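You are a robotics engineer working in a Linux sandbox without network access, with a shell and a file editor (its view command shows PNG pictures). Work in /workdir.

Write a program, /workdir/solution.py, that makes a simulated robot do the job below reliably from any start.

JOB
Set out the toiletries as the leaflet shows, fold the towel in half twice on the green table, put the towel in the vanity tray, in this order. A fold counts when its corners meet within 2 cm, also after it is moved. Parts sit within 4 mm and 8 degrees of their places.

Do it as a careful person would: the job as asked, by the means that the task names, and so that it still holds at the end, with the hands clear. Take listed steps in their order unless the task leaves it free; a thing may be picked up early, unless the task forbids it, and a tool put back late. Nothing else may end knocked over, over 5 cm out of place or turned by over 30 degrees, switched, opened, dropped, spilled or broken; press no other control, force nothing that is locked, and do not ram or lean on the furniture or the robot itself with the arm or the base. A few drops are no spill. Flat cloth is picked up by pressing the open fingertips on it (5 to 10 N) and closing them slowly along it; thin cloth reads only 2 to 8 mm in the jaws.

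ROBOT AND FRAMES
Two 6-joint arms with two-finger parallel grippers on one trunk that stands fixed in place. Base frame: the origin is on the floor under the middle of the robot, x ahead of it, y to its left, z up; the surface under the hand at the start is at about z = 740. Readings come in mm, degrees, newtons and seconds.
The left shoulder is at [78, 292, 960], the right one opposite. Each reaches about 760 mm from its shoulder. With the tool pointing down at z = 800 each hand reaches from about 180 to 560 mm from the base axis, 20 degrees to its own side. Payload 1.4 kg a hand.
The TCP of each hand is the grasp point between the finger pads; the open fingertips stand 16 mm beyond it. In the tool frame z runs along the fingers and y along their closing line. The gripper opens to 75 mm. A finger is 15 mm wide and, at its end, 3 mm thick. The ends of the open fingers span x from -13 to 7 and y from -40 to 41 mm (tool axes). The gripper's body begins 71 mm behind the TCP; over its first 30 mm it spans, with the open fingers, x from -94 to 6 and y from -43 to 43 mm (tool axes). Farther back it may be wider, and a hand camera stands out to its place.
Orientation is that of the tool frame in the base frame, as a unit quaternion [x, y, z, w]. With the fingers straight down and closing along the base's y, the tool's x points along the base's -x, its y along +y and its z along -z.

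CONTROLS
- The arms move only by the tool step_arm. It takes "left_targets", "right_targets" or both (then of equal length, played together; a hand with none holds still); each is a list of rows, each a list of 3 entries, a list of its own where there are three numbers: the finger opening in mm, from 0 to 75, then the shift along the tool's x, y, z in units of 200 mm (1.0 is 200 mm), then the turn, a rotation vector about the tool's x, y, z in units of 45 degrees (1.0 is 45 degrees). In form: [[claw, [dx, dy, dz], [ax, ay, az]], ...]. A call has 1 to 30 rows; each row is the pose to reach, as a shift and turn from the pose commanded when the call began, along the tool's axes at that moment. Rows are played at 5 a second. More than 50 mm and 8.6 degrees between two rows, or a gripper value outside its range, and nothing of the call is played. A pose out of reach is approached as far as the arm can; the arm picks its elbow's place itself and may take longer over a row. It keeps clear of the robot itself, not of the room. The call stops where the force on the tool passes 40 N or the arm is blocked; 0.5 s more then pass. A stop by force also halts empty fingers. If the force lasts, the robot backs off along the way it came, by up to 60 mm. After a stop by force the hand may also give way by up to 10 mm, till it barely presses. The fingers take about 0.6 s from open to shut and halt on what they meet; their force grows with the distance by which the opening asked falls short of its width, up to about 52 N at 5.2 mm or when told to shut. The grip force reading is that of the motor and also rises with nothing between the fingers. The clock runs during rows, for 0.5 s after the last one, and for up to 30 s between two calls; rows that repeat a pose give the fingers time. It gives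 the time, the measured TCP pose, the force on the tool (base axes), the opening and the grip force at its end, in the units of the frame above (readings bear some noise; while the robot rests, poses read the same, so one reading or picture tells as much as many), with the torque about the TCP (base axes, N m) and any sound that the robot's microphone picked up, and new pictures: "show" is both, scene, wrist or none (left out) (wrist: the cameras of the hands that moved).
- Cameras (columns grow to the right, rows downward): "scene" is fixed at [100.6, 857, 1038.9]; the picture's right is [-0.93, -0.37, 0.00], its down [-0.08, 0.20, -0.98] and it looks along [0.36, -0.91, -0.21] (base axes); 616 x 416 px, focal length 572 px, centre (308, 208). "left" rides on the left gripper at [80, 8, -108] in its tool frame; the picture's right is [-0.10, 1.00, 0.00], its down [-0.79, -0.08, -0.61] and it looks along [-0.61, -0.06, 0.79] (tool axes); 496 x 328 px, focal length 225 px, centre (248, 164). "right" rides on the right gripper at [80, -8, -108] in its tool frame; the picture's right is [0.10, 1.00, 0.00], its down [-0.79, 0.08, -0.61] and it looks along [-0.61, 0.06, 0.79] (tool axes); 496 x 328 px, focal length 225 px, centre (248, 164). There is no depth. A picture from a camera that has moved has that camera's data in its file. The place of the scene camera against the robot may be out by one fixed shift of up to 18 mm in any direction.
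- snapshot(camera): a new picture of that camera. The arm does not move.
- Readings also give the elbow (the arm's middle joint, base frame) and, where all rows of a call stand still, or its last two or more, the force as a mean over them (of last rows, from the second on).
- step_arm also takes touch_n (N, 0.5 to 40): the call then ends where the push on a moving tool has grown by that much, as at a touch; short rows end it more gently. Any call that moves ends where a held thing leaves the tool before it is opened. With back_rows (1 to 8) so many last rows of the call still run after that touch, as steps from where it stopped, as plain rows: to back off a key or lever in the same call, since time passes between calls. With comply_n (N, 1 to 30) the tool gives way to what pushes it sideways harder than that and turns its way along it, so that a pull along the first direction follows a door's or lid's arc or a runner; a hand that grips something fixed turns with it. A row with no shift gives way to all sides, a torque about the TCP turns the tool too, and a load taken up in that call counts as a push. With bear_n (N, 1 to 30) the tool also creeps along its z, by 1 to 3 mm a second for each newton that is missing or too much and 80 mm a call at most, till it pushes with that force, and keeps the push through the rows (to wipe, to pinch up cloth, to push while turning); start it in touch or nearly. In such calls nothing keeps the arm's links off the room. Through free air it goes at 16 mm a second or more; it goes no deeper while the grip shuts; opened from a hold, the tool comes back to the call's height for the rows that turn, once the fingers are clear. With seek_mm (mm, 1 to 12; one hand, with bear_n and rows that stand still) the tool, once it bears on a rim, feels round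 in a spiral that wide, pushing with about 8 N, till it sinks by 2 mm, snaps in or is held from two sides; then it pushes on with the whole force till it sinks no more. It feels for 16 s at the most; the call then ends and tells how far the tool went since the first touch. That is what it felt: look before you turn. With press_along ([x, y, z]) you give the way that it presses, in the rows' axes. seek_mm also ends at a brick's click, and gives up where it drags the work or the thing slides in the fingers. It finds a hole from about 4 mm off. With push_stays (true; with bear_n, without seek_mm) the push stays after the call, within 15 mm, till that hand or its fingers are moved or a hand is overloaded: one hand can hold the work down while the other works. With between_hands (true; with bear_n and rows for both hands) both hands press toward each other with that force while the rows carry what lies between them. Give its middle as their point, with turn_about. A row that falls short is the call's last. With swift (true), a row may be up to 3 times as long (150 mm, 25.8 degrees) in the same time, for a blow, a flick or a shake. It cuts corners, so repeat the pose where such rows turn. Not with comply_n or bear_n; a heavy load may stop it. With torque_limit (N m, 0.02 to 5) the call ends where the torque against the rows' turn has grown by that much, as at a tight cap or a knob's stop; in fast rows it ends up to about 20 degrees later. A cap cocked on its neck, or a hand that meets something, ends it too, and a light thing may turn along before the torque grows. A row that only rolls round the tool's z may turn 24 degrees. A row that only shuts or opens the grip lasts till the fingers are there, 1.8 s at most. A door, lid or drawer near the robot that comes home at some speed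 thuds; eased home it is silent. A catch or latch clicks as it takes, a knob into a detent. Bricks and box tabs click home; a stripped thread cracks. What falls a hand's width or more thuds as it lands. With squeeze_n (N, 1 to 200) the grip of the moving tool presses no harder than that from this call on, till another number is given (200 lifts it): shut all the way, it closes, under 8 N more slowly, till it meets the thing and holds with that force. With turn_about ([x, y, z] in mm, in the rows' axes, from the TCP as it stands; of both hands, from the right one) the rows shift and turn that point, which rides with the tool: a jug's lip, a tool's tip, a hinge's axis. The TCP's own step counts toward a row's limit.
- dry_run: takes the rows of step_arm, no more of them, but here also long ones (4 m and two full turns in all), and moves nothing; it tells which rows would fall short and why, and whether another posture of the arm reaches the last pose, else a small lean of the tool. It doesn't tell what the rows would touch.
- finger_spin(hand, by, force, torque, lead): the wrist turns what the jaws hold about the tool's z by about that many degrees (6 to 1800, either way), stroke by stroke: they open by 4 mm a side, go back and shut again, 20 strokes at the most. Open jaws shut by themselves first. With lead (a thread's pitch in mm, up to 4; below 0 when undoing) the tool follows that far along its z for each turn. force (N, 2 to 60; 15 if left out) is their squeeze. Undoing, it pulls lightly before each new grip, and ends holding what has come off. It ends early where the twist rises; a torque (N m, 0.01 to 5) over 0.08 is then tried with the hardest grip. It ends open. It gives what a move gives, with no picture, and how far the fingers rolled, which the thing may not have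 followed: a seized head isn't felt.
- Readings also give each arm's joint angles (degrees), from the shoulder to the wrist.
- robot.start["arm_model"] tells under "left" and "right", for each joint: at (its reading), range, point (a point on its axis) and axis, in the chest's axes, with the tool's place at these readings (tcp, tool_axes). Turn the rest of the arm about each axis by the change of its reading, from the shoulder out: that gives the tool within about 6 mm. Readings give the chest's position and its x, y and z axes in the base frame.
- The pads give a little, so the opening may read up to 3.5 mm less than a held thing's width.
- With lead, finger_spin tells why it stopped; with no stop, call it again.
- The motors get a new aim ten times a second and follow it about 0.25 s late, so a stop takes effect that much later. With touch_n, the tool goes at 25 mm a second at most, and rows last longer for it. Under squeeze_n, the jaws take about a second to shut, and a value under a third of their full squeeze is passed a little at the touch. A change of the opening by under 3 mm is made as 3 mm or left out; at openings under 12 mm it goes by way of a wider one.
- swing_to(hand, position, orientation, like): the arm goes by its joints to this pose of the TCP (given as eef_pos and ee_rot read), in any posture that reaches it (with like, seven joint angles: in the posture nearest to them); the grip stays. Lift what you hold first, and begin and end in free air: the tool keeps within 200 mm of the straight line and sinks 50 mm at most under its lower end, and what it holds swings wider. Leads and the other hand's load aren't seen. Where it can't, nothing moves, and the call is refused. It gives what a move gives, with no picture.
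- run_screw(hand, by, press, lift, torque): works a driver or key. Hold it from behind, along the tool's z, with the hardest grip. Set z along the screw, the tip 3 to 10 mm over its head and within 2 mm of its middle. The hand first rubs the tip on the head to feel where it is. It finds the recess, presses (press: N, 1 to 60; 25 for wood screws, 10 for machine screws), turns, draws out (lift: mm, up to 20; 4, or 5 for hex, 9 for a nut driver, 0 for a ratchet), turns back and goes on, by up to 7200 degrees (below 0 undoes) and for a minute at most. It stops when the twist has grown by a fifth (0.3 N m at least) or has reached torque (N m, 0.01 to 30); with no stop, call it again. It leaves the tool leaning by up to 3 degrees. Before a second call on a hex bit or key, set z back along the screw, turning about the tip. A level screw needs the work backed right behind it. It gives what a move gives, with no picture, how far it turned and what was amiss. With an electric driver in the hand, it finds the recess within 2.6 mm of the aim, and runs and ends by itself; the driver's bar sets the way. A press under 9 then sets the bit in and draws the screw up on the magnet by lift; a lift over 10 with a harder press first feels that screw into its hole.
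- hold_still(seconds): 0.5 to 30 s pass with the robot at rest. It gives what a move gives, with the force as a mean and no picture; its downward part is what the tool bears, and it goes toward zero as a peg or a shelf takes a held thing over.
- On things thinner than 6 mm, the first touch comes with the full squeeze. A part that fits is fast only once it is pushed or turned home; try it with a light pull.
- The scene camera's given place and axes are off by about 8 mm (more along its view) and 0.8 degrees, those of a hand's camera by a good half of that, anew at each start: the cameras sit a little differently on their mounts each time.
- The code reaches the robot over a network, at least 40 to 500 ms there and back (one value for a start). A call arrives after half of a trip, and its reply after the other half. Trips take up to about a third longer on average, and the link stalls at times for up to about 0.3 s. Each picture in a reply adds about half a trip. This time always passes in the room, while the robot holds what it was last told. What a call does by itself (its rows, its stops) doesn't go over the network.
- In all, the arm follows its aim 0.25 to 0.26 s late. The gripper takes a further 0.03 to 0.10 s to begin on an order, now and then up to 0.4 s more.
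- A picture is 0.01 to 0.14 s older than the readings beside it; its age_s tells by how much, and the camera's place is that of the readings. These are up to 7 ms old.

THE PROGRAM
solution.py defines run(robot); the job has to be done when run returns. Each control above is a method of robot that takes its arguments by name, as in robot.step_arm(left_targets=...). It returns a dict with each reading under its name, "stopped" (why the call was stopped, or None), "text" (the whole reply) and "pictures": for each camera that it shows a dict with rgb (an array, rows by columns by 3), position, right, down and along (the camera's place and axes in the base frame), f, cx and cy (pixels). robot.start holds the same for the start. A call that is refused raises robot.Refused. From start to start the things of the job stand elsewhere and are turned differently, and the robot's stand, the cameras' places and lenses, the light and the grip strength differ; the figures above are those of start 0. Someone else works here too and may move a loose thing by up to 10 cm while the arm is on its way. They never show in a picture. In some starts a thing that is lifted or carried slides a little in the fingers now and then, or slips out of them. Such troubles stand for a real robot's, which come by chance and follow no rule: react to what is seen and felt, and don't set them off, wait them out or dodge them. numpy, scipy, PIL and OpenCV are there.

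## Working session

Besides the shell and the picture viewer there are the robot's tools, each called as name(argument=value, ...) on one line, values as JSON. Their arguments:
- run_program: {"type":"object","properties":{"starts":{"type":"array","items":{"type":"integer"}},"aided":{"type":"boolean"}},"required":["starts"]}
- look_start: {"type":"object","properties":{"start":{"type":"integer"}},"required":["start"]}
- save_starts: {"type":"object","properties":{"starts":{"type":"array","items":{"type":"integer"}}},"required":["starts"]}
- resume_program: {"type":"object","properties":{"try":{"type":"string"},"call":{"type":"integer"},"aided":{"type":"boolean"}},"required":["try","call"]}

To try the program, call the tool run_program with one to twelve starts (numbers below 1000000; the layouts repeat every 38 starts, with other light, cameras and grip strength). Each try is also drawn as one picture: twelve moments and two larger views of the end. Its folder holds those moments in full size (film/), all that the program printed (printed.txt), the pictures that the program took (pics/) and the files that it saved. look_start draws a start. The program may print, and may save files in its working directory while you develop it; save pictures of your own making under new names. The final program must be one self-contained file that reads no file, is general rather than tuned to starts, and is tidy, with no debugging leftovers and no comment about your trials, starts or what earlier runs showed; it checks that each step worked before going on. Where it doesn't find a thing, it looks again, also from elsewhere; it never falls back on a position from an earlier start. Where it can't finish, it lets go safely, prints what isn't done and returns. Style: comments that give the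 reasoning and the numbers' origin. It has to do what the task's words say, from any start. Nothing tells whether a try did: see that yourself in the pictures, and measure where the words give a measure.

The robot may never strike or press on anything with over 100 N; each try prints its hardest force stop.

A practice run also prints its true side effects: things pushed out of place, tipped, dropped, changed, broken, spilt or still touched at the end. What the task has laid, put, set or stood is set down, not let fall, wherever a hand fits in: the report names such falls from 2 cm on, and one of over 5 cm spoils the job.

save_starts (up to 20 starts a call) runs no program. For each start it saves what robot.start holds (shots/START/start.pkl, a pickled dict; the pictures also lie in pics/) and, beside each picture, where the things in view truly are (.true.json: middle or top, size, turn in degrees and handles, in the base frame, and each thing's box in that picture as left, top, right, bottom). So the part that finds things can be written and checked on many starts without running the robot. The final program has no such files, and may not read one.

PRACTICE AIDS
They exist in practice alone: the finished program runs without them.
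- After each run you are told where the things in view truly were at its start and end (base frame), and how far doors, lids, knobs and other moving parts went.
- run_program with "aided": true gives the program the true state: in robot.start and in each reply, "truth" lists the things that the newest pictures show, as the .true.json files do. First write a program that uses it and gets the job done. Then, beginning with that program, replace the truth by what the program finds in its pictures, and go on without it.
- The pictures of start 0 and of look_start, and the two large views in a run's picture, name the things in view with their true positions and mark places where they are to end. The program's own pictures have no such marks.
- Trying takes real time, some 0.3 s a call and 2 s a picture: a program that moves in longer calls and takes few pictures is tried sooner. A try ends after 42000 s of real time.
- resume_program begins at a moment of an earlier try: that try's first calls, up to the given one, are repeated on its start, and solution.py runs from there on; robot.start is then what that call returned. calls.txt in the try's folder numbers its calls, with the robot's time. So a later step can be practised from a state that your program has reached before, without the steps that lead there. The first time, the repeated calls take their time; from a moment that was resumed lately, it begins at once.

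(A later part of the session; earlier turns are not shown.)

```bash
cd /workdir && sed -n 420,680p src/60_towel.py; cat src/70_run.py
```

```text
        return Hold(self.room, grip or SHEET, self.span(norm(ends[0] - ends[1])), line(*ends), self.site)

    def can_take(self, ends):
        """Whether both hands get at the ends of an edge, with some room for error."""
        point, inward = line(*ends, SHEET.depth - 8)
        stations = [(point + 15 * way, inward, 0.0, SHEET.jaws) for way in heading(inward + np.arange(0, 360, 90))]
        return self.room.chart.read(self.room.bare, ends).min() > 18 and self.two_handed(ends).reaches(stations)

    def can_shake(self, ends):
        return self.can_take(ends) and self.runway(self.two_handed(ends)) is not None

    def hang(self, point, inward, goal):
        """Lift the gripped edge until the towel hangs free, bring it over a goal and let it come to rest."""
        self.hold.lead(over(point, inward, (5, 40), (40, 150)))
        self.hold.hung, self.creased = True, False
        start, turned = point + 40 * heading(inward), wrap(self.site[1] - inward)
        self.hold.lead([(at(start + part * (goal - start), TABLE_Z + HANG + 45), inward + part * turned)
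                        for part in np.linspace(0, 1, 4)])
        for k in range(8 * SWING): tw(self, "swing", "scene")  #dbg
        self.body.call("hold_still", seconds=5.0)
        tw(self, "hanging", "scene")  #dbg

    def runway(self, hold):
        """The stations for laying the towel down flat while drawing it toward the robot, or None if there is no room."""
        for forth in range(290, 160, -20):
            steps = [(0, HANG + 18), (-60, HANG - 26), (10 - HANG, 45), (-25 - HANG, 14), (-70 - HANG, 36)]
            stations = over(*self.site, *(np.array(steps) + [forth, 0]))
            if hold.reaches(stations):  # the last is where the fingers open to
                return stations[:-1]
        return None

    def lay_out(self, *taken):
        """Lay the towel down flat; if it has just been taken, hang it up first."""
        stations = self.runway(self.hold)
        if stations is None:
            raise Failure("there is no room to lay the towel down")
        if taken:
            self.hang(*taken, stations[0][0])
        self.middle = at((stations[0][0] + stations[-1][0]) / 2, TABLE_Z)
        self.hold.lead(stations, speed=70)
        tw(self, "laid out", "scene")  #dbg
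        self.hold.let_go(self.site[1] + 180)

    def shake_out(self, ends):
        """Lift the towel by a part of its edge, so that whatever is tucked under falls out."""
        self.hold, taken = self.two_handed(ends), line(*ends, SHEET.depth)
        self.hold.hover(*taken)
        self.hold.pinch(*taken)
        tw(self, "taken")  #dbg
        self.lay_out(*taken)

    def pluck(self, outline, number):
        """Lift the towel by its top layer at a corner of the outline, another one each time, so that it falls open."""
        peaks = np.flatnonzero(outline.bends == ndimage.maximum_filter1d(outline.bends, 31, mode="wrap"))
        points = at(outline.rim[peaks] - LOOP.depth * outline.normals[peaks], TABLE_Z)
        # Folding leaves the towel's own corners at the near left.
        cost = (strain(self.arm, points, 260, 480) + np.maximum(70 - outline.bends[peaks], 0)
                - 15 * outline.normals[peaks] @ heading(self.site[1] + 150))
        best = np.argsort(cost)[number % min(3, len(peaks))]
        inward = bearing(-outline.normals[peaks[best]])
        for deeper in (0, 14, -10, 28):
            taken = points[best] + deeper * heading(inward), inward
            self.set_down()
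            self.hold = Hold(self.room, LOOP, {self.arm: 0.0}, taken, self.site)
            self.hold.hover(*taken)
            self.hold.pinch(*taken)
            if self.arm.opening < ONE_LAYER:
                break
        tw(self, "plucked", "left")  #dbg
        self.hold.places[self.arm] = 120.0
        self.lay_out(taken[0] - 120 * heading(inward + 90), inward)

    def set_down(self):
        """After a mishap, put down what is still in the hands, and lift them."""
        hold = self.hold
        if hold and hold.places and hold.hung:
            with suppress(Failure):
                for arm in [arm for arm in hold.places if arm.opening < 1.2]:
                    del hold.places[arm]
                    self.room.park(arm)
                if hold.places:
                    self.lay_out()
        if hold and hold.places:
            for arm in [arm for arm in hold.places if arm.opening > 1.2 and arm.gap == 0]:
                p, R = arm.pose()
                with suppress(Failure):
                    self.body.move(arm, (at(p, min(p[2], self.room.tray.ground(p) + 40)), R), speed=60)
            with suppress(Failure):
                hold.let_go(0.0, 0.0)
        self.body.lift_hands()

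    @staticmethod
    def aim(views, ends):
        """The ends of a long side, each as the hand that is over it sees it."""
        ends = [sharpen_corner(view, end, line(*ends)[1] + side) for view, end, side in zip(views, ends, (-45, 45))]
        if abs(norm(ends[0] - ends[1]) - SIZE[0]) > 25:
            raise Failure("the towel's corners are not where they should be")
        return np.array(ends)

    def take_side(self, grip, ends, insets=0.0):
        """Pinch a long side near its corners, which lie so far inside these ends of the outline. Returns the line gripped."""
        self.hold = hold = self.two_handed(ends + insets, grip)
        ends = self.aim(hold.hover(*line(*ends, grip.depth)), ends) + insets
        hold.places = self.span(norm(ends[0] - ends[1]))
        tw(self, "hover")  #dbg
        hold.pinch(*line(*ends, grip.depth))
        tw(self, "pinched", "left", "right")  #dbg
        return line(*ends, grip.depth)

    def take_upper_edge(self):
        """Take a first fold that went askew by its upper layer again. Returns the line gripped, or None."""
        for outer in OUTERS:
            outline = self.survey()
            ends = self.near_side(outline.frame(STRIP))
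            if not (0.4 < outline.cover < 0.6 and self.can_take(ends)):
                break
            note("UPPER", outer)  #dbg
            with suppress(Failure):
                ends, insets = map(np.array, zip(*(self.inspect(end, line(*ends)[1] + side, 2) for end, side in zip(ends, (-45, 45)))))
                taken = self.take_side(UPPER_EDGE._replace(outer=outer), ends, np.clip(insets, -20, 20))
                if max(arm.opening for arm in self.body.arms) < ONE_LAYER:
                    return taken
            if self.hold.places:
                self.hold.let_go(line(*ends)[1] + 180)
        return None

    def first_fold(self):
        """Hang the towel from both hands by a long side, lay its lower half down away from the robot, and bring
        the upper half back over it."""
        site, ahead = self.site = self.choose_site()
        taken = (self.creased and self.take_upper_edge()) or self.take_side(SHEET, self.spread())
        hold = self.hold
        taut = SIZE[0] + 6  # the soft arms give by about that much
        hold.places = self.span(taut)
        self.hang(*taken, site - 20 * heading(ahead))
        self.middle = site + STRIP[1] / 2 * heading(ahead)
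        # The hands are on their way forth when the lower edge touches, so that it cannot tuck under.
        hold.lead(over(site, ahead, (-15, HANG + 18), (8, HANG - 4), (42, HANG - 26), (170, 115)), speed=70)
        hold.lead(over(site, ahead, (138, 105), (90, 96), (55, 72)), speed=70)
        ends = self.aim([self.body.look(arm) for arm in hold.places], site + np.outer([0.5, -0.5], SIZE[0] * heading(ahead + 90)))
        # The second fold makes the inner layer some 18 mm too long (pi times the thickness). Share that between its ends.
        hold.places = self.span(taut, 9.0)
        tw(self, "coming back", "scene")  #dbg
        hold.lead(over(*line(*ends), (24, 35), (14, 2 * CLOTH)), speed=40)  # 14 mm of the edge are in the fingers
        tw(self, "down")  #dbg
        hold.let_go(line(*ends)[1] + 180)
        tw(self, "FOLD1", "scene")  #dbg
        self.creased = True

    def inspect(self, corner, inward, layers):
        """Look closely at a corner from outside. Returns its place and the way on to the top layer's corner."""
        off, pitch = grid(np.arange(-40, 41, 10), np.arange(-10, 41, 5)).reshape(-1, 2).T
        R = tool(inward + off, pitch)
        p = corner - R @ (self.arm.mount()[0] + 200 * np.array([-0.29, 0.0, 0.96]))
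        best = self.room.best_pose(self.arm, p, R, 0.5 * np.abs(off) + np.abs(pitch - 25), 0.0)
        if best is not None:
            self.room.travel(self.arm, p[best], R[best], (TABLE_Z + 90, CRUISE))
        view = (best is None and self.room.look_at(self.arm, corner, 250)) or self.body.look(self.arm)
        corner = sharpen_corner(view, corner, inward)
        note("  inset", layers, top_inset(view, corner, inward, layers), best is not None)  #dbg
        return at(corner, TABLE_Z), top_inset(view, corner, inward, layers)

    def check_corner(self, *guess):
        """The corner's place, if its layers meet."""
        corner, inset = self.inspect(*guess)
        if norm(inset) > 20:
            raise Undone("the towel's corners do not meet")
        return corner

    def second_fold(self):
        """Turn the strip's right end over onto its left end, so that the new crease faces the tray."""
        outline, depth = self.survey(), DOUBLE.depth
        left, right = self.near_side(outline.frame(STRIP))
        inward = bearing(left - right)
        # A layer that overshoots the other by 18 mm makes the strip 9 mm wider.
        widths = [outline.girth(end + step * heading(inward), inward - 90) for end, step in ((left, -42), (right, 42))]
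        note("  widths", np.array(widths))  #dbg
        tw(self, "strip")  #dbg
        if np.abs(np.array(widths) - SIZE[1] / 2).max() > 9:
            raise Undone("the first fold is askew")
        left, right = self.check_corner(left, inward - 135, 2), self.check_corner(right, inward - 45, 2)
        inward = bearing(left - right)
        left, right = left + 66 * heading(inward - 90), right + 66 * heading(inward - 90)  # the middles of the ends
        self.hold = hold = Hold(self.room, DOUBLE, {self.arm: 0.0}, (right, inward), (left, inward))
        right = sharpen_edge(hold.hover(right + depth * heading(inward), inward)[0], right, inward)
        hold.pinch(right + depth * heading(inward), inward)
        tw(self, "pinched", "left")  #dbg
        radius = SIZE[0] / 2 - depth  # the arc stays lower than that, so that it does not pull at the half that lies
        arc = [(-7 - (radius - 7) * np.cos(a), 7 * a + 0.8 * radius * np.sin(a), -hold.tilt * min(a / 2, 1))
               for a in np.radians(np.arange(20, 161, 20))]
        hold.lead(over((left + right) / 2, inward, *arc), speed=70)
        left = sharpen_edge(self.body.look(self.arm), left, inward + 180)
        tw(self, "over")  #dbg
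        hold.lead(over(left, inward, (-depth, 40, -hold.tilt), (-depth, 20, -hold.tilt)), speed=40)
        tw(self, "down", "left")  #dbg
        hold.let_go(inward)
        tw(self, "FOLD2", "scene")  #dbg
        self.middle, self.axis = left - SIZE[0] / 4 * heading(inward), inward

    def find_packet(self):
        """Find the twice folded towel. Returns its length and width, and its rim in the tray's frame."""
        outline = self.survey(330, in_tray=True)
        corners = outline.frame(PACKET)
        self.axis += wrap(bearing(corners[1] - corners[0]) - self.axis, 180)
        own = (outline.rim - outline.middle) @ turn(self.axis * UP)
        self.middle = at(outline.middle + turn(self.axis * UP) @ (own.min(0) + own.max(0)) / 2, TABLE_Z)
        note("packet", self.room.tray.to_own(self.middle), self.axis, np.ptp(own, axis=0))  #dbg
        return np.ptp(own, axis=0)[:2], self.room.tray.to_own(outline.rim)

    def stow(self):
        """Slide the packet up to the tray and draw it in over the rim by its crease. It is never hung up, since that
        shifts its layers."""
        room = self.room
        size, rim = self.find_packet()
        if rim[:, 1].min() > TRAY_HALF[1]:
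            if np.abs(size - PACKET).max() > 30:
                raise Undone("the second fold is askew")
            self.check_corner(self.middle + turn(self.axis * UP) @ at(size / 2, 0.0), self.axis - 135, 4)
            room.look_at_tray()
            room.make_way(self.arm)
        tray = room.tray
        arm, last = room.nearer_arm(tray.to_room(at(BAY_MIDDLE, 0.0))), tray.yaw + 90
        places = tray.to_room([[x, 295, TABLE_Z] for x in (-40, -55, -70, -85)])
        stage = places[np.maximum(norm((places - arm.base)[:, :2]), 650).argmin()]
        if rim[:, 1].min() > TRAY_HALF[1]:  # under two fingers set wide, it follows 92 % of the hand's turn
            self.slide(at(np.linspace(self.middle, stage, 3), TABLE_Z + 4 * PRESSED), wrap(last - self.axis) / 0.92, 70.0)
            self.middle, self.axis = stage, last
            size, rim = self.find_packet()
            pk(self, "STAGED")  #dbg
        if rim[:, 1].max() > TRAY_HALF[1] + 10:
            room.make_way(arm)
            # The drag ends with the crease against the bay's far wall.
            inward, end = self.axis, tray.to_room([-38, -41, TRAY_FLOOR])
            crease = self.middle - size[0] / 2 * heading(inward)
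            crease[2] = tray.ground(crease)
            self.hold = hold = Hold(room, CREASE, {arm: 0.0}, (crease, inward), (end, last))
            step = CREASE.depth * heading(inward)
            point = sharpen_edge(hold.hover(crease + step, inward)[0], crease, inward) + step
            hold.pinch(point, inward)
            pk(self, "pinched", arm.name)  #dbg
            # The hand leans away from the toiletries as it comes down.
            stations = over(point, inward, (-8, 30), (-30, 50)) + over(end, last, (120, 60, -15), (60, 42, -25), (0, 22, -30))
            hold.lead(stations if crease[2] == TABLE_Z else stations[::4], speed=60)
            pk(self, "laid", "scene", arm.name)  #dbg
            hold.let_go(last + 180, 0.4)
            self.middle, self.axis = end + 70 * heading(last), last
            size, rim = self.find_packet()
        pk(self, "STOWED", "scene")  #dbg
        if (np.abs(rim[:, :2]) > TRAY_HALF + 10).any():
            raise Failure("the towel is not all in the tray")


# ---------------------------------------------------------------- the job

def run(robot):
    body, to_do = Body(robot), ["set out the toiletries", "fold the towel twice and put it in the tray"]
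    keep(body=body)  #dbg
    try:
        tray, views = calibrate(body)
        room = Room(body, tray, views)
        towel = Towel(room)
        keep(tray=tray, room=room, towel=towel)  #dbg
        toiletries = Toiletries(room, views, towel)
        toiletries.set_out()
        note("SETOUT")  #dbg
        del to_do[0]
        towel.put_away()
        to_do = ["make sure that the toiletries are still in their wells"]
        toiletries.set_out(toiletries.take_stock(toiletries.items))
        to_do = ["draw the hands back"]
        room.park(*body.arms)
        note("DONE")  #dbg
    except (Failure, robot.Refused) as failure:
        note(_tb.format_exc())  #dbg
        print("Stopped, since %s. Not done: %s." % (failure, "; ".join(to_do)))
        with suppress(Failure, robot.Refused):  # each step puts down what it holds when it fails
            for arm in body.arms:
                body.grip(arm, min(arm.opening + 20, OPEN))
            body.lift_hands()
```

```bash
cd /workdir && cat src/40_room.py src/dev.py; cat ov.sh nf.sh
```

```text
# ---------------------------------------------------------------- the room

CRUISE = 900.0  # a hand at this height passes over everything on the table but the leaflet
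NO_LOAD = np.zeros((0, 4))


class Chart:
    """A grid of square cells on the level, for maps."""

    def __init__(self, low, high, step):
        self.low, self.step = np.array(low[:2], float), step
        self.cells = grid(np.arange(low[0], high[0], step), np.arange(low[1], high[1], step))

    def read(self, image, points):
        return pick(image, ((points[..., :2] - self.low) / self.step)[..., ::-1])

    def hull(self, mask):
        corners = cv2.convexHull(np.argwhere(mask)[:, ::-1].astype(np.int32))
        return cv2.fillConvexPoly(np.zeros(mask.shape, np.uint8), corners, 1) > 0

    def depth(self, mask):
        """How far each cell lies inside the mask; below zero outside."""
        return (ndimage.distance_transform_edt(mask) - ndimage.distance_transform_edt(~mask)
                + np.where(mask, -0.5, 0.5)) * self.step


def largest(mask):
    labels = ndimage.label(mask)[0]
    return labels == np.bincount(labels.ravel(), minlength=2)[1:].argmax() + 1


class Room:
    """Where the table is, what stands on it, and how the hands get about without meeting anything."""

    def __init__(self, body, tray, views):
        self.body, self.tray = body, tray
        self.chart = Chart([-400, -850], [1300, 1300], 5.0)
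        self.green = self.seen = 0
        self.things = {}  # name: balls (x, y, z, radius)
        self.add(views)
        for arm in body.arms:  # look on toward the table's ends, as far as the way is known to be free
            for swung in (-20, -45, -70, -95):
                q = PARKED + [swung, 0, 0, 0, 0, 0]
                p, R = arm.pose(q)
                if self.clearance(arm, p, R) < 20 or self.chart.read(self.table, p - 250 * R[:, 0]) < 0:
                    break
                body.swing({arm: q})
                views.append(body.look(arm))
                self.add(views[-1:])

    def add(self, views):
        chart, cells = self.chart, at(self.chart.cells, TABLE_Z)
        for view in views:
            green = ndimage.binary_opening(view.table() & (np.hypot(view.red, view.blue) < 0.12), iterations=2)
            self.green = self.green + (view.sample(green, cells) > 0.5)
            self.seen = self.seen + (view.sample(view.free, cells) > 0.5)
        own = self.tray.to_own(cells)[..., :2]
        tray = (np.abs(own) < TRAY_HALF + 4).all(-1)
        top = largest((self.green > 0) | tray)
        top = chart.hull(top & (self.green >= np.maximum(2, 0.8 * self.seen)))
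        # Behind the tray, whatever hides the table is the leaflet's stand. Beyond the table there may be
        # walls, except on the robot's side.
        stand = top & (own[..., 0] > TRAY_HALF[0] + 4) & (self.green < np.maximum(1, 0.25 * self.seen))
        stand = ndimage.binary_opening(stand, np.ones((9, 9)))
        shoulders = np.min([norm(chart.cells - arm.base[:2]) for arm in self.body.arms], 0) < 130
        self.air, self.stand = chart.depth(chart.hull(top | shoulders)), chart.depth(stand)
        self.table = chart.depth(top & ~stand)
        self.place_tray(self.tray)

    def place_tray(self, tray):
        beside = (np.abs(tray.to_own(at(self.chart.cells, 0.0))[..., :2]) > TRAY_HALF + 4).any(-1)
        for balls in self.things.values():  # what is in the tray goes along with it
            if self.tray.ground(balls[0, :3]) > TABLE_Z:
                balls[:, :3] = tray.to_room(self.tray.to_own(balls[:, :3]))
        self.tray, self.bare = tray, self.chart.depth((self.table > 0) & beside)

    def tray_astray(self, views):
        """Whether the views show table where the tray should be, or wood beside it."""
        ring = heading(np.arange(0, 360, 3.0))[:, :2]
        ring /= np.abs(ring).max(1, keepdims=True)
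        inside, outside = (self.tray.to_room(at(ring * (TRAY_HALF + more), TABLE_Z + 12)) for more in (-8, 22))
        return any(view.sample(view.table(), inside).sum() + view.sample(view.wood(), outside).sum() > 14 for view in views)

    def look_at_tray(self):
        """The tray is loose. Take over a new place for it if a picture fits that clearly better. Returns the views."""
        tray, fits, views = self.tray, [], self.look(self.tray.to_room([-65, -45, TRAY_TOP]))
        for view in views:
            _, x, y, yaw = spot_tray(view)
            guess = Tray(x, y, tray.yaw + wrap(yaw - tray.yaw, 90))
            guess.filled = tray.filled
            fits += [TrayFit(view, tray, True, 0.3), TrayFit(view, guess, False, 0.3)]
        shifts = [norm(fit.tray().to_room(SEATS) - tray.to_room(SEATS)).max() for fit in fits]
        shift, fit = max(zip(shifts, fits), key=lambda pair: pair[1].count * (1.4 if pair[0] < 6 else 1))
        note("tray", [fit.count for fit in fits], np.array(shifts))  #dbg
        if shift >= 6 and fit.count > 60:
            self.place_tray(fit.tray())
        return views

    def clearance(self, arm, p, R, gap=OPEN, ignore=(), load=NO_LOAD):
        """For each pose, how far the hand and its load stay from everything. The fingers may touch table and tray."""
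        balls = np.r_[hand_balls(gap), load]
        centres, radii = p[..., None, :] + balls[:, :3] @ np.swapaxes(R, -1, -2), balls[:, 3]
        beside = norm(np.maximum(np.abs(self.tray.to_own(centres)) - [*TRAY_HALF, TRAY_TOP], 0))
        ground = np.minimum(beside, centres[..., 2] - TABLE_Z)
        stand = -self.chart.read(self.stand, centres - 0.4 * (centres[..., 2:] - TABLE_Z) * self.tray.axes[:, 0])  # it leans back
        room = np.minimum.reduce([self.chart.read(self.air, centres), stand, np.where(radii > 12, ground, np.inf)])
        other = placed_balls(self.body.left if arm is self.body.right else self.body.right)
        return (np.minimum(room, self.distance(centres, ignore, arms=other)) - radii).min(-1)

    def distance(self, points, ignore, **more):
        """From each point to the nearest of the things."""
        balls = np.concatenate([NO_LOAD] + [b for name, b in dict(self.things, **more).items() if name not in ignore])
        return (norm(points[..., None, :] - balls[:, :3]) - balls[:, 3]).min(-1, initial=np.inf)

    def best_pose(self, arm, p, R, cost, gap=OPEN, ignore=(), margin=8.0, elbow=0.0):
        """The index of the cheapest of these poses that is clear and in reach with the elbow bent so far, or None."""
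        p = np.broadcast_to(p, (len(R), 3))
        order = np.argsort(cost)
        for some in np.array_split(order, len(order) // 60 + 1):
            some = some[self.clearance(arm, p[some], R[some], gap, ignore) > margin]
            if len(some):
                q, reached = arm.solve(p[some], R[some], margin=5.0)
                for index in some[reached & (q[:, 2] > elbow)]:
                    return index
        return None

    def travel(self, arm, p, R, heights=(CRUISE, CRUISE + 60), **what):
        """Go to a pose: up, across at the lowest of the heights at which the way is clear, and down."""
        here, goal = arm.pose(), arm.solve(p, R)[0]
        far = norm((here[0] - p)[:2]) > 30 or norm(turn_of(here[1].T @ R)) > 20
        for height in heights:
            ends = [arm.solve(at(place, height), axes, q)[0] if far and place[2] < height else q
                    for place, axes, q in ((*here, arm.q), (p, R, goal))]
            way = np.linspace(*ends, 30)[2:-2]
            if self.clearance(arm, *arm.pose(way), arm.gap, **what).min() > 8 and arm.elbow_room(way).min() > 4:
                break
        if norm(arm.pose(ends[0])[0] - here[0]) > 8:
            self.body.move(arm, arm.pose(ends[0]))
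        self.body.swing({arm: np.array([ends[1], goal])})

    def look_at(self, arm, point, distance, side=0.0):
        """Take a picture of a point from as steeply above as the arm reaches, `side` degrees to the left of that."""
        yaw, pitch, lean, share = grid(np.arange(-45, 46, 15), np.arange(-15, 61, 5), [0, 0.5, 1],
                                       [0.8, 0.9, 1, 1.2]).reshape(-1, 4).T
        R = tool(bearing(point - arm.base) + yaw, pitch, -side * lean)
        # The line of sight through the middle of the strip that the fingers leave free: 17 degrees off the tool's z.
        p = point - apply(R, arm.mount()[0] + distance * share[:, None] * [-0.29, 0.0, 0.96])
        cost = np.abs(pitch + 12) + 0.7 * np.abs(yaw) + 80 * np.abs(share - 1) + (2 * abs(side) + 1) * (1 - lean)
        best = self.best_pose(arm, p, R, cost + 1e3 * (p[:, 2] < TABLE_Z + 60), arm.gap, margin=15.0)
        if best is None:
            return None
        self.travel(arm, p[best], R[best])
        return self.body.look(arm)

    def look_over(self, view, spots, needs):
        """Take another picture like this one, from the posture that shows the most needed of these spots steeply."""
        arm = view.arm
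        q = grid(np.arange(-100, 71, 14), [-25, -5, 15, 35], [45, 65, 85, 105], [50, 66, 82], [65, 90, 115],
                 np.arange(-105, 106, 35)).reshape(-1, 6).astype(float)
        p, R = arm.pose(q)
        eye, axes = arm.camera(p, R)
        shown = pick(ndimage.binary_erosion(view.free, iterations=8), view.project(spots, eye[:, None], axes)) > 0.9
        worth = (shown * unit(eye[:, None] - spots)[..., 2] / np.maximum(norm(eye[:, None] - spots), 300) ** 0.5) @ needs
        best = self.best_pose(arm, p, R, -worth * (p[:, 2] > TABLE_Z + 100) * (norm(eye - view.eye) > 100), arm.gap, margin=15.0)
        self.travel(arm, p[best], R[best])
        return self.body.look(arm)

    def nearer_arm(self, spot):
        return min(self.body.arms, key=lambda arm: norm(arm.base - spot))

    def look(self, spot):
        """Two pictures of a spot, from either side, by the nearer hand."""
        arm = self.nearer_arm(spot)
        self.make_way(arm)
        if arm.gap:  # shut fingers hide least
            self.body.move(arm, (at(arm.pose()[0], max(CRUISE, arm.pose()[0][2])), arm.pose()[1]))
            self.body.grip(arm, 0)
        return list(filter(None, (self.look_at(arm, spot, 340, side) for side in (-15, 15))))

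    def make_way(self, arm):
        self.park(*[other for other in self.body.arms if other is not arm])

    def park(self, *arms):
        """Draw the hands in, swung as far to their own sides as there is room."""
        for arm in arms:
            q = PARKED + np.outer(np.arange(-30, 21, 5), [1, 0, 0, 0, 0, 0])
            p, R = arm.pose(q)
            best = np.minimum(self.clearance(arm, p, R), 30).argmax()
            if np.abs(arm.q - q[best]).max() > 3:
                self.travel(arm, p[best], R[best])


def placed_balls(arm):
    """Balls that fill out a hand and its forearm where they are now."""
    (p, R), joints, balls = arm.pose(), arm.chain(arm.q)[2][0], hand_balls(arm.gap)
    balls = balls[(balls[:, 3] > 10) | (balls[:, 2] > 0)]
    return np.r_[np.c_[p + balls[:, :3] @ R.T, balls[:, 3] + 15], np.c_[np.linspace(joints[2], joints[3], 5), [65] * 5]]



# ======== development only
import pickle as _pickle, time as _time, traceback as _tb, zlib as _zlib
_LOG = []; _NOTES = []; _T = {}
def note(*a):
    s = ' '.join(np.array2string(x, precision=1 if np.abs(x).max(initial=0) > 30 else 2, suppress_small=True, max_line_width=400).replace('\n', '') if isinstance(x, np.ndarray) else ('%.2f' % x if isinstance(x, (float, np.floating)) else str(x)) for x in a)
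    _NOTES.append('[%d] %s' % (len(_LOG) - 1, s))
def truth(name):
    return _T.get(name)
def _keep(r):
    r = dict(r)
    for t in r.get('truth') or []:
        _T[t['name'] + ('_top' if 'top' in t else '')] = t
    r['pictures'] = {k: dict(v, rgb=cv2.imencode('.png', v['rgb'])[1]) for k, v in r.get('pictures', {}).items()}
    return r
class _Logged:
    def __init__(s, robot):
        s._r = robot; s.start = robot.start; s.Refused = robot.Refused; _LOG.append(('start', {}, _keep(robot.start)))
    def __getattr__(s, n):
        def f(**k):
            _snap()
            try: r = getattr(s._r, n)(**k)
            except s.Refused as e:
                _LOG.append((n, k, str(e))); note('REFUSED', n, str(e)); raise
            _LOG.append((n, k, _keep(r)))
            extra = [x + ': ' + str(r[x]) for x in r if not x.startswith(('left_', 'right_', 'chest', 'left joints', 'right joints')) and x not in ('stopped', 'text', 'time_s', 'truth', 'pictures', 'taken')]
            if extra: note('   >>', n, *extra)
            return r
        return f
_run = run
def run(robot):
    t = _time.time(); c = _time.process_time()
    try: _run(_Logged(robot))
    except Exception:
        note(_tb.format_exc()); print(_tb.format_exc()[-300:])
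    note('real', _time.time() - t, 'cpu', _time.process_time() - c)
    _dump_state(); _pickle.dump(_LOG, open('log.pkl', 'wb')); open('notes.txt', 'w').write('\n'.join(_NOTES) + '\n')

def _unpack(r):
    return dict(r, pictures={k: dict(v, rgb=cv2.imdecode(v['rgb'], 1)) for k, v in r['pictures'].items()})
class _Replay:
    class Refused(Exception): pass
    def __init__(s, d): s.L = _pickle.load(open('/workdir/runs/%s/log.pkl' % d, 'rb')); s.i = 0; s.start = _unpack(s.L[0][2])
    def __getattr__(s, n):
        def f(**k):
            s.i += 1; assert s.L[s.i][0] == n
            if isinstance(s.L[s.i][2], str): raise s.Refused(s.L[s.i][2])
            _LOG.append(s.L[s.i]); _keep(dict(s.L[s.i][2], pictures={}))
            return _unpack(s.L[s.i][2])
        return f
def mine(tray, p):
    """true base coordinates -> the program's frame"""
    t = truth('vanity tray_top')
    return tray.to_room((np.array(p) - at(t['top'], 0)) @ turn((t['yaw'] + 90) * UP) + [0, 34, 0])
_KEPT = {}; _SNAPS = {}
def keep(**k): _KEPT.update(k)
def _snap():
    import copy
    if 'body' in _KEPT: _SNAPS[len(_LOG) - 1] = [copy.deepcopy(a.__dict__) for a in _KEPT['body'].arms]
def _dump_state():
    _snap()
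    _pickle.dump((_SNAPS, {k: (type(v).__name__, {a: b for a, b in v.__dict__.items() if isinstance(b, (np.ndarray, float, int, str, bool, np.floating))}) for k, v in _KEPT.items() if k != 'body'}), open('state.pkl', 'wb'))
def resume(robot, d, call):
    """body and kept objects as they were after that call of that try"""
    snaps, objs = _pickle.load(open('/workdir/runs/%s/state.pkl' % d, 'rb'))
    L = _pickle.load(open('/workdir/runs/%s/log.pkl' % d, 'rb'))
    del _LOG[:]; _T.clear()
    for e in L[:call + 1]:
        _LOG.append(e if len(_LOG) == 0 or isinstance(e[2], str) else (e[0], e[1], dict(e[2], pictures={})))
        if not isinstance(e[2], str): _keep(dict(e[2], pictures={}))
    body = Body.__new__(Body); body.robot = robot; body.arms = []
    for s in snaps[call]:
        a = Arm.__new__(Arm); a.__dict__.update(s); a.read(robot.start); body.arms.append(a)
    body.left, body.right = body.arms
    out = {}
    for k, (c, s) in objs.items():
        o = globals()[c].__new__(globals()[c]); o.__dict__.update(s); out[k] = o
    keep(body=body, **out)
    return body, out
def ortho(views, cells, z=745.):
    ims = []
    for v in views:
        m = v.project(at(cells, z)).astype(np.float32)
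        ims.append(cv2.remap(v.rgb * v.free[..., None], m, None, cv2.INTER_LINEAR))
    ims = np.array(ims); w = (ims[..., 1:2] > 5) * ims[..., 1:2] ** 2
    return (ims * w).sum(0) / (w.sum(0) + 1e-6)
def corners_true(tray):
    t = truth('towel')
    return mine(tray, t['own_corners']) if t and truth('vanity tray_top') else np.zeros((0, 3))
_SHOTS = []
def shot(room, o):
    """picture of the work area in the tray's frame, 2 mm a pixel"""
    cells = room.tray.to_room(at(grid(np.arange(300, -300, -2.), np.arange(880, -100, -2.)), 745.))
    im = np.clip(ortho(o.views, cells) * [0.83, 1, 0.85], 0, 255).astype(np.uint8)
    cs = cv2.findContours((o.chart.read(o.mask, cells) > .5).astype(np.uint8), cv2.RETR_LIST, cv2.CHAIN_APPROX_NONE)[0]
    for c in cs: im[c[::4, 0, 1], c[::4, 0, 0]] = (0, 0, 255)
    _SHOTS.append([len(_LOG) - 1, im, room.tray])
    C = corners_true(room.tray)
    for i, c in enumerate(C): mark(c, (255, 0, 0), '%d:%d' % (i, c[2] - 740))
    cv2.putText(im, '%d %.2f' % (len(_LOG) - 1, o.cover), (4, 14), 0, 0.5, (255, 255, 0))
    note('shot', len(o.views), 'cover', o.cover, C.round(), truth('towel') and truth('towel')['lies_open'])
    _save_shot()
def _px(p):
    o = _SHOTS[-1][2].to_own(at(p, 0.)); return (int(round((880 - o[1]) / 2)), int(round((300 - o[0]) / 2)))
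def _save_shot(): cv2.imwrite('shot%04d.png' % _SHOTS[-1][0], _SHOTS[-1][1][..., ::-1])
def mark(p, colour=(255, 255, 0), text='', to=None):
    if not _SHOTS: return
    im = _SHOTS[-1][1]; cv2.circle(im, _px(p), 2, colour, -1)
    if to is not None: cv2.line(im, _px(p), _px(to), colour, 1)
    if text: cv2.putText(im, text, (_px(p)[0] + 3, _px(p)[1] - 3), 0, 0.35, colour)
    _save_shot()
def prepare(robot):
    body = Body(robot); keep(body=body)
    tray, views = calibrate(body)
    room = Room(body, tray, views); keep(tray=tray, room=room)
    room.park(body.right)
    return room
def resume_room(robot, d, call):
    body, K = resume(robot, d, call); room = K['room']; room.body = body; room.tray = K['tray']; room.things = {}
    for (kind, name), seat in zip([(Bottle, "lotion"), (Bottle, "mouthwash"), (Bottle, "bath gel"), (Carton, "dental kit"), (Soap, "soap")], SEATS):
        room.things[name] = kind(name, seat).balls(room.tray.to_room(seat), room.tray.axes)
    room.chart = Chart([-400, -850], [1300, 1300], 5.0)
    return room
def st(room, tag, *cams):
    for c in cams or ('scene',): room.body.robot.snapshot(camera=c)
    L = room.body.left; t = truth('towel')
    note(tag, corners_true(room.tray).round(), t['lies_open'], t['top_z'], 'gap', L.opening, 'tips', L.pose()[0] + L.pose()[1] @ PINCH)
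    return corners_true(room.tray)
_NAMES = {'lotion': 'lotion bottle', 'mouthwash': 'mouthwash bottle', 'bath gel': 'bath gel bottle', 'dental kit': 'dental kit', 'soap': 'wrapped soap'}
def off_truth(tray, item, foot, axes):
    """centre minus true centre, yaw minus true yaw, true tilt"""
    t = truth(_NAMES[item.name])
    if not t or not truth('vanity tray_top'): return np.zeros(0)
    return np.r_[foot + item.height / 2 * axes[:, 2] - mine(tray, t['centre']), 0 if item.round else wrap(bearing(axes[:, 1]) - t['yaw'], 180), t['tilt']].round(1)

def tw(T, tag, *cams):
    """true corners in the site's frame; a packet's corners against its first, in its own axes"""
    for c in cams: T.body.robot.snapshot(camera=c)
    C = corners_true(T.room.tray)
    if not len(C): return note(tag)
    own = lambda p: (p - T.site[0]) @ turn(T.site[1] * UP)
    tips = [own(a.pose()[0] + a.pose()[1] @ PINCH).round().astype(int).tolist() for a in T.body.arms if a.gap == 0 and a.opening > 0.5]
    D = norm((C[:, None] - C)[..., :2])[np.triu_indices(4, 1)]
    P = own(C)
    if D.max() < 80: P[1:] -= P[0]; D = D[[D.argmax()]]
    note(tag, str(P.round().astype(int).tolist()).replace(' ', ''), 'tips' * bool(tips), str(tips or '').replace(' ', ''), 'D', D[D < 80].round().astype(int).tolist())
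def setup(robot, d, call):
    room = resume_room(robot, d, call)
    T = Towel(room); keep(towel=T)
    return T
def pk(T, tag, *cams):
    """packet: centre, axis bearing, corners against the lowest in its own axes"""
    for c in cams: T.body.robot.snapshot(camera=c)
    t = truth('towel'); tray = T.room.tray
    if not t or not truth('vanity tray_top'): return note(tag)
    C, Q, M = corners_true(tray), mine(tray, t['corners']), mine(tray, t['centre'])
    i = norm((Q - C.mean(0))[:, :2]).argmin(); Q = np.roll(Q, -i, 0)
    a, b = Q[0] - Q[1] + Q[3] - Q[2], Q[0] - Q[3] + Q[1] - Q[2]
    if norm(a) < norm(b): a, b = b, a
    P = (C - C[0]) @ turn(bearing(a) * UP)
    note(tag, 'mid', tray.to_own(M)[:2].round(), 'axis %d %d' % (bearing(a), bearing(b)), 'size %d %d' % (norm(a) / 2, norm(b) / 2), 'top', t['top_z'], 'z0 %d' % (C[0, 2] - 740), str(P[1:].round().astype(int).tolist()).replace(' ', ''), 'D %d' % norm((C[:, None] - C)[..., :2]).max())
    return M, bearing(a)
# ov.sh RUN [width]: one line of events for each try
for d in runs/$1_start*; do echo -n "== ${d#*start}: "; grep -E "FAILED|SETOUT|SPREAD|FOLD1|FOLD2|STAGED|STOWED|DONE|TROUBLE|REFUSED|widths|spread:|plucked|taken|UPPER|VARIANT|STOPPED" $d/notes.txt | sed -E 's/SPREAD.*/SPREAD/; s/(FOLD1|FOLD2) .* D/\1/; s/(STAGED|STOWED) .* D/\1/; s/(plucked|taken) .*/\1/; s/; the commanded.*//; s/stopped in row [0-9]+//; s/the towel.s //; s/ +/ /g' | tr '\n' ' ' | cut -c1-${2:-1800}; done
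f () 
{ 
    awk -F'[][]' -v a=$2 -v b=$3 '$2>=a && $2<=b' runs/$1/notes.txt | cut -c1-${4:-190}
}
```

```bash
cd /workdir && bash ov.sh 043 900; cat ed.py
```

```text
== 0: [130] STOPPED (right hand): the held thing left the tool [134] TROUBLE (right hand): the held thing left the tool [243] SETOUT [523] SPREAD [533] FAILED 0 the towel is not in the fingers [564] SPREAD [591] FOLD1 [12, 12] [604] widths [139.1 138.7] [627] FOLD2 [22] [667] STAGED 22 [692] STOWED 20 [699] DONE 
== 1: [237] SETOUT [338] SPREAD [349] STOPPED (right hand): the held thing left the tool [368] FOLD1 [10, 19] [388] widths [136.9 133.9] [394] FAILED 1 corners do not meet [417] plucked [809] spread: the towel is not in the fingers [969] spread: the right arm did not get to its goal [1022] taken [1096] FAILED 0 the towel could not be spread out [1167] SPREAD [1194] FOLD1 [5, 14] [1204] widths [142. 142.] [1210] FAILED 1 corners do not meet [1228] plucked [1484] spread: the towel is not in the fingers [1601] plucked [1750] plucked [1876] FAILED 0 the towel could not be spread out 
== 19: [254] SETOUT [345] SPREAD [372] FOLD1 [15, 28] [385] widths [125.2 124.7] [385] FAILED 1 the first fold is askew [402] plucked [627] SPREAD [654] FOLD1 [10, 24] [667] widths [134.2 132.4] [670] FAILED 1 corners do not meet [689] plucked [994] taken [1001] STOPPED (right hand): the arm was blocked (arm near the robot's body) [1003] spread: (right hand): the arm was blocked (arm near the robot's body) [1006] FAILED 0 the right arm did not get to its goal  self.lay_out(*taken)  note("spread:", failure); self.set_down() #dbg 
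== 2: [249] SETOUT [382] taken [418] SPREAD [444] FOLD1 [9, 11] [457] widths [136.1 138. ] [480] FOLD2 [14] [520] STAGED 12 [545] STOWED 10 [552] DONE 
== 21: [224] SETOUT [373] SPREAD [387] STOPPED (left hand): the held thing left the tool [389] FAILED 0 (left hand): the held thing left the tool [833] taken [834] spread: the towel is not in the fingers [839] FAILED 0 the left arm did not get to its goal [841] FAILED 0 the right arm did not get to its goal [925] taken [927] STOPPED (left hand): the held thing left the tool [929] spread: (left hand): the held thing left the tool [1043] spread: the towel is not in the fingers [1458] FAILED 0 the towel could not be spread out [1568] spread: the towel is not in the fingers [1756] plucked [1757] spread: the towel is not in the fingers [1845] spread: a part of the towel is out of reach [1973] plucked [2093] FAILED 0 the towel could not be spread out [2208] plucked [2209] spread: the towel is not in the fingers [2348] plucked [2539] plucked [2694] SPREAD [2720] FOLD1 [7, 11] [2730] widths [134.8 137.
== 26: [326] SETOUT [435] SPREAD [462] FOLD1 [10, 10] [472] widths [139.9 143.8] [495] FOLD2 [23] [535] STAGED 22 [560] STOWED 15 [567] DONE 
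== 3: [257] SETOUT [314] SPREAD [340] FOLD1 [2, 57] [353] widths [140.1 130.4] [376] FOLD2 [16, 2, 14] [416] STAGED 112 [441] STOWED 111 [448] DONE 
== 34: [235] TROUBLE the soap is not where it was put [245] SETOUT [311] SPREAD [320] FAILED 0 a part of the towel is out of reach [369] SPREAD [396] FOLD1 [8, 15] [409] widths [141.1 144.2] [415] FAILED 1 corners do not meet [432] plucked [660] plucked [946] SPREAD [973] FOLD1 [14, 19] [986] widths [133.4 132.5] [989] FAILED 1 corners do not meet [1008] plucked [1255] spread: the towel is not in the fingers [1403] plucked [1589] SPREAD [1615] FOLD1 [33, 16] [1628] widths [133.5 124.1] [1628] FAILED 1 the first fold is askew [1646] plucked [2026] plucked [2196] SPREAD [2223] FOLD1 [10, 8] [2236] widths [141.3 144.9] [2259] FOLD2 [11] [2295] STAGED 10 [2311] FAILED 2 the left arm did not get to its goal [2322] STOWED 11 [2329] DONE 
== 36: [247] SETOUT [335] SPREAD [361] FOLD1 [9, 10] [375] widths [139.2 138. ] [398] FOLD2 [15] [436] STAGED 14 [468] STOWED 12 [475] DONE 
== 4: [281] SETOUT [381] SPREAD [408] FOLD1 [6, 9] [421] widths [141.9 139.9] [444] FOLD2 [15] [485] STAGED 14 [511] STOWED 12 [518] DONE 
== 5: [235] SETOUT [370] SPREAD [396] FOLD1 [7, 12] [410] widths [138.5 139.9] [433] FOLD2 [16] [473] STAGED 15 [498] STOWED 15 [505] DONE 
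== 6: [76] STOPPED (right hand): the held thing left the tool [80] TROUBLE (right hand): the held thing left the tool [298] SETOUT [347] FAILED 0 the left arm did not get to its goal [389] SPREAD [415] FOLD1 [6, 13] [425] widths [140.4 140.9] [448] FOLD2 [13] [488] STAGED 11 [514] STOWED 12 [521] DONE 
def sub(f,*pairs):
    f='/workdir/'+f; s=open(f).read()
    for a,b in zip(pairs[::2],pairs[1::2]):
        assert s.count(a)==1,(s.count(a),a)
        s=s.replace(a,b)
    open(f,'w').write(s)
def between(f,a,b,new):
    f='/workdir/'+f; s=open(f).read(); assert s.count(a)==1,(s.count(a),a); i=s.index(a); j=s.index(b,i) if b else len(s)
    open(f,'w').write(s[:i]+new+s[j:])
```

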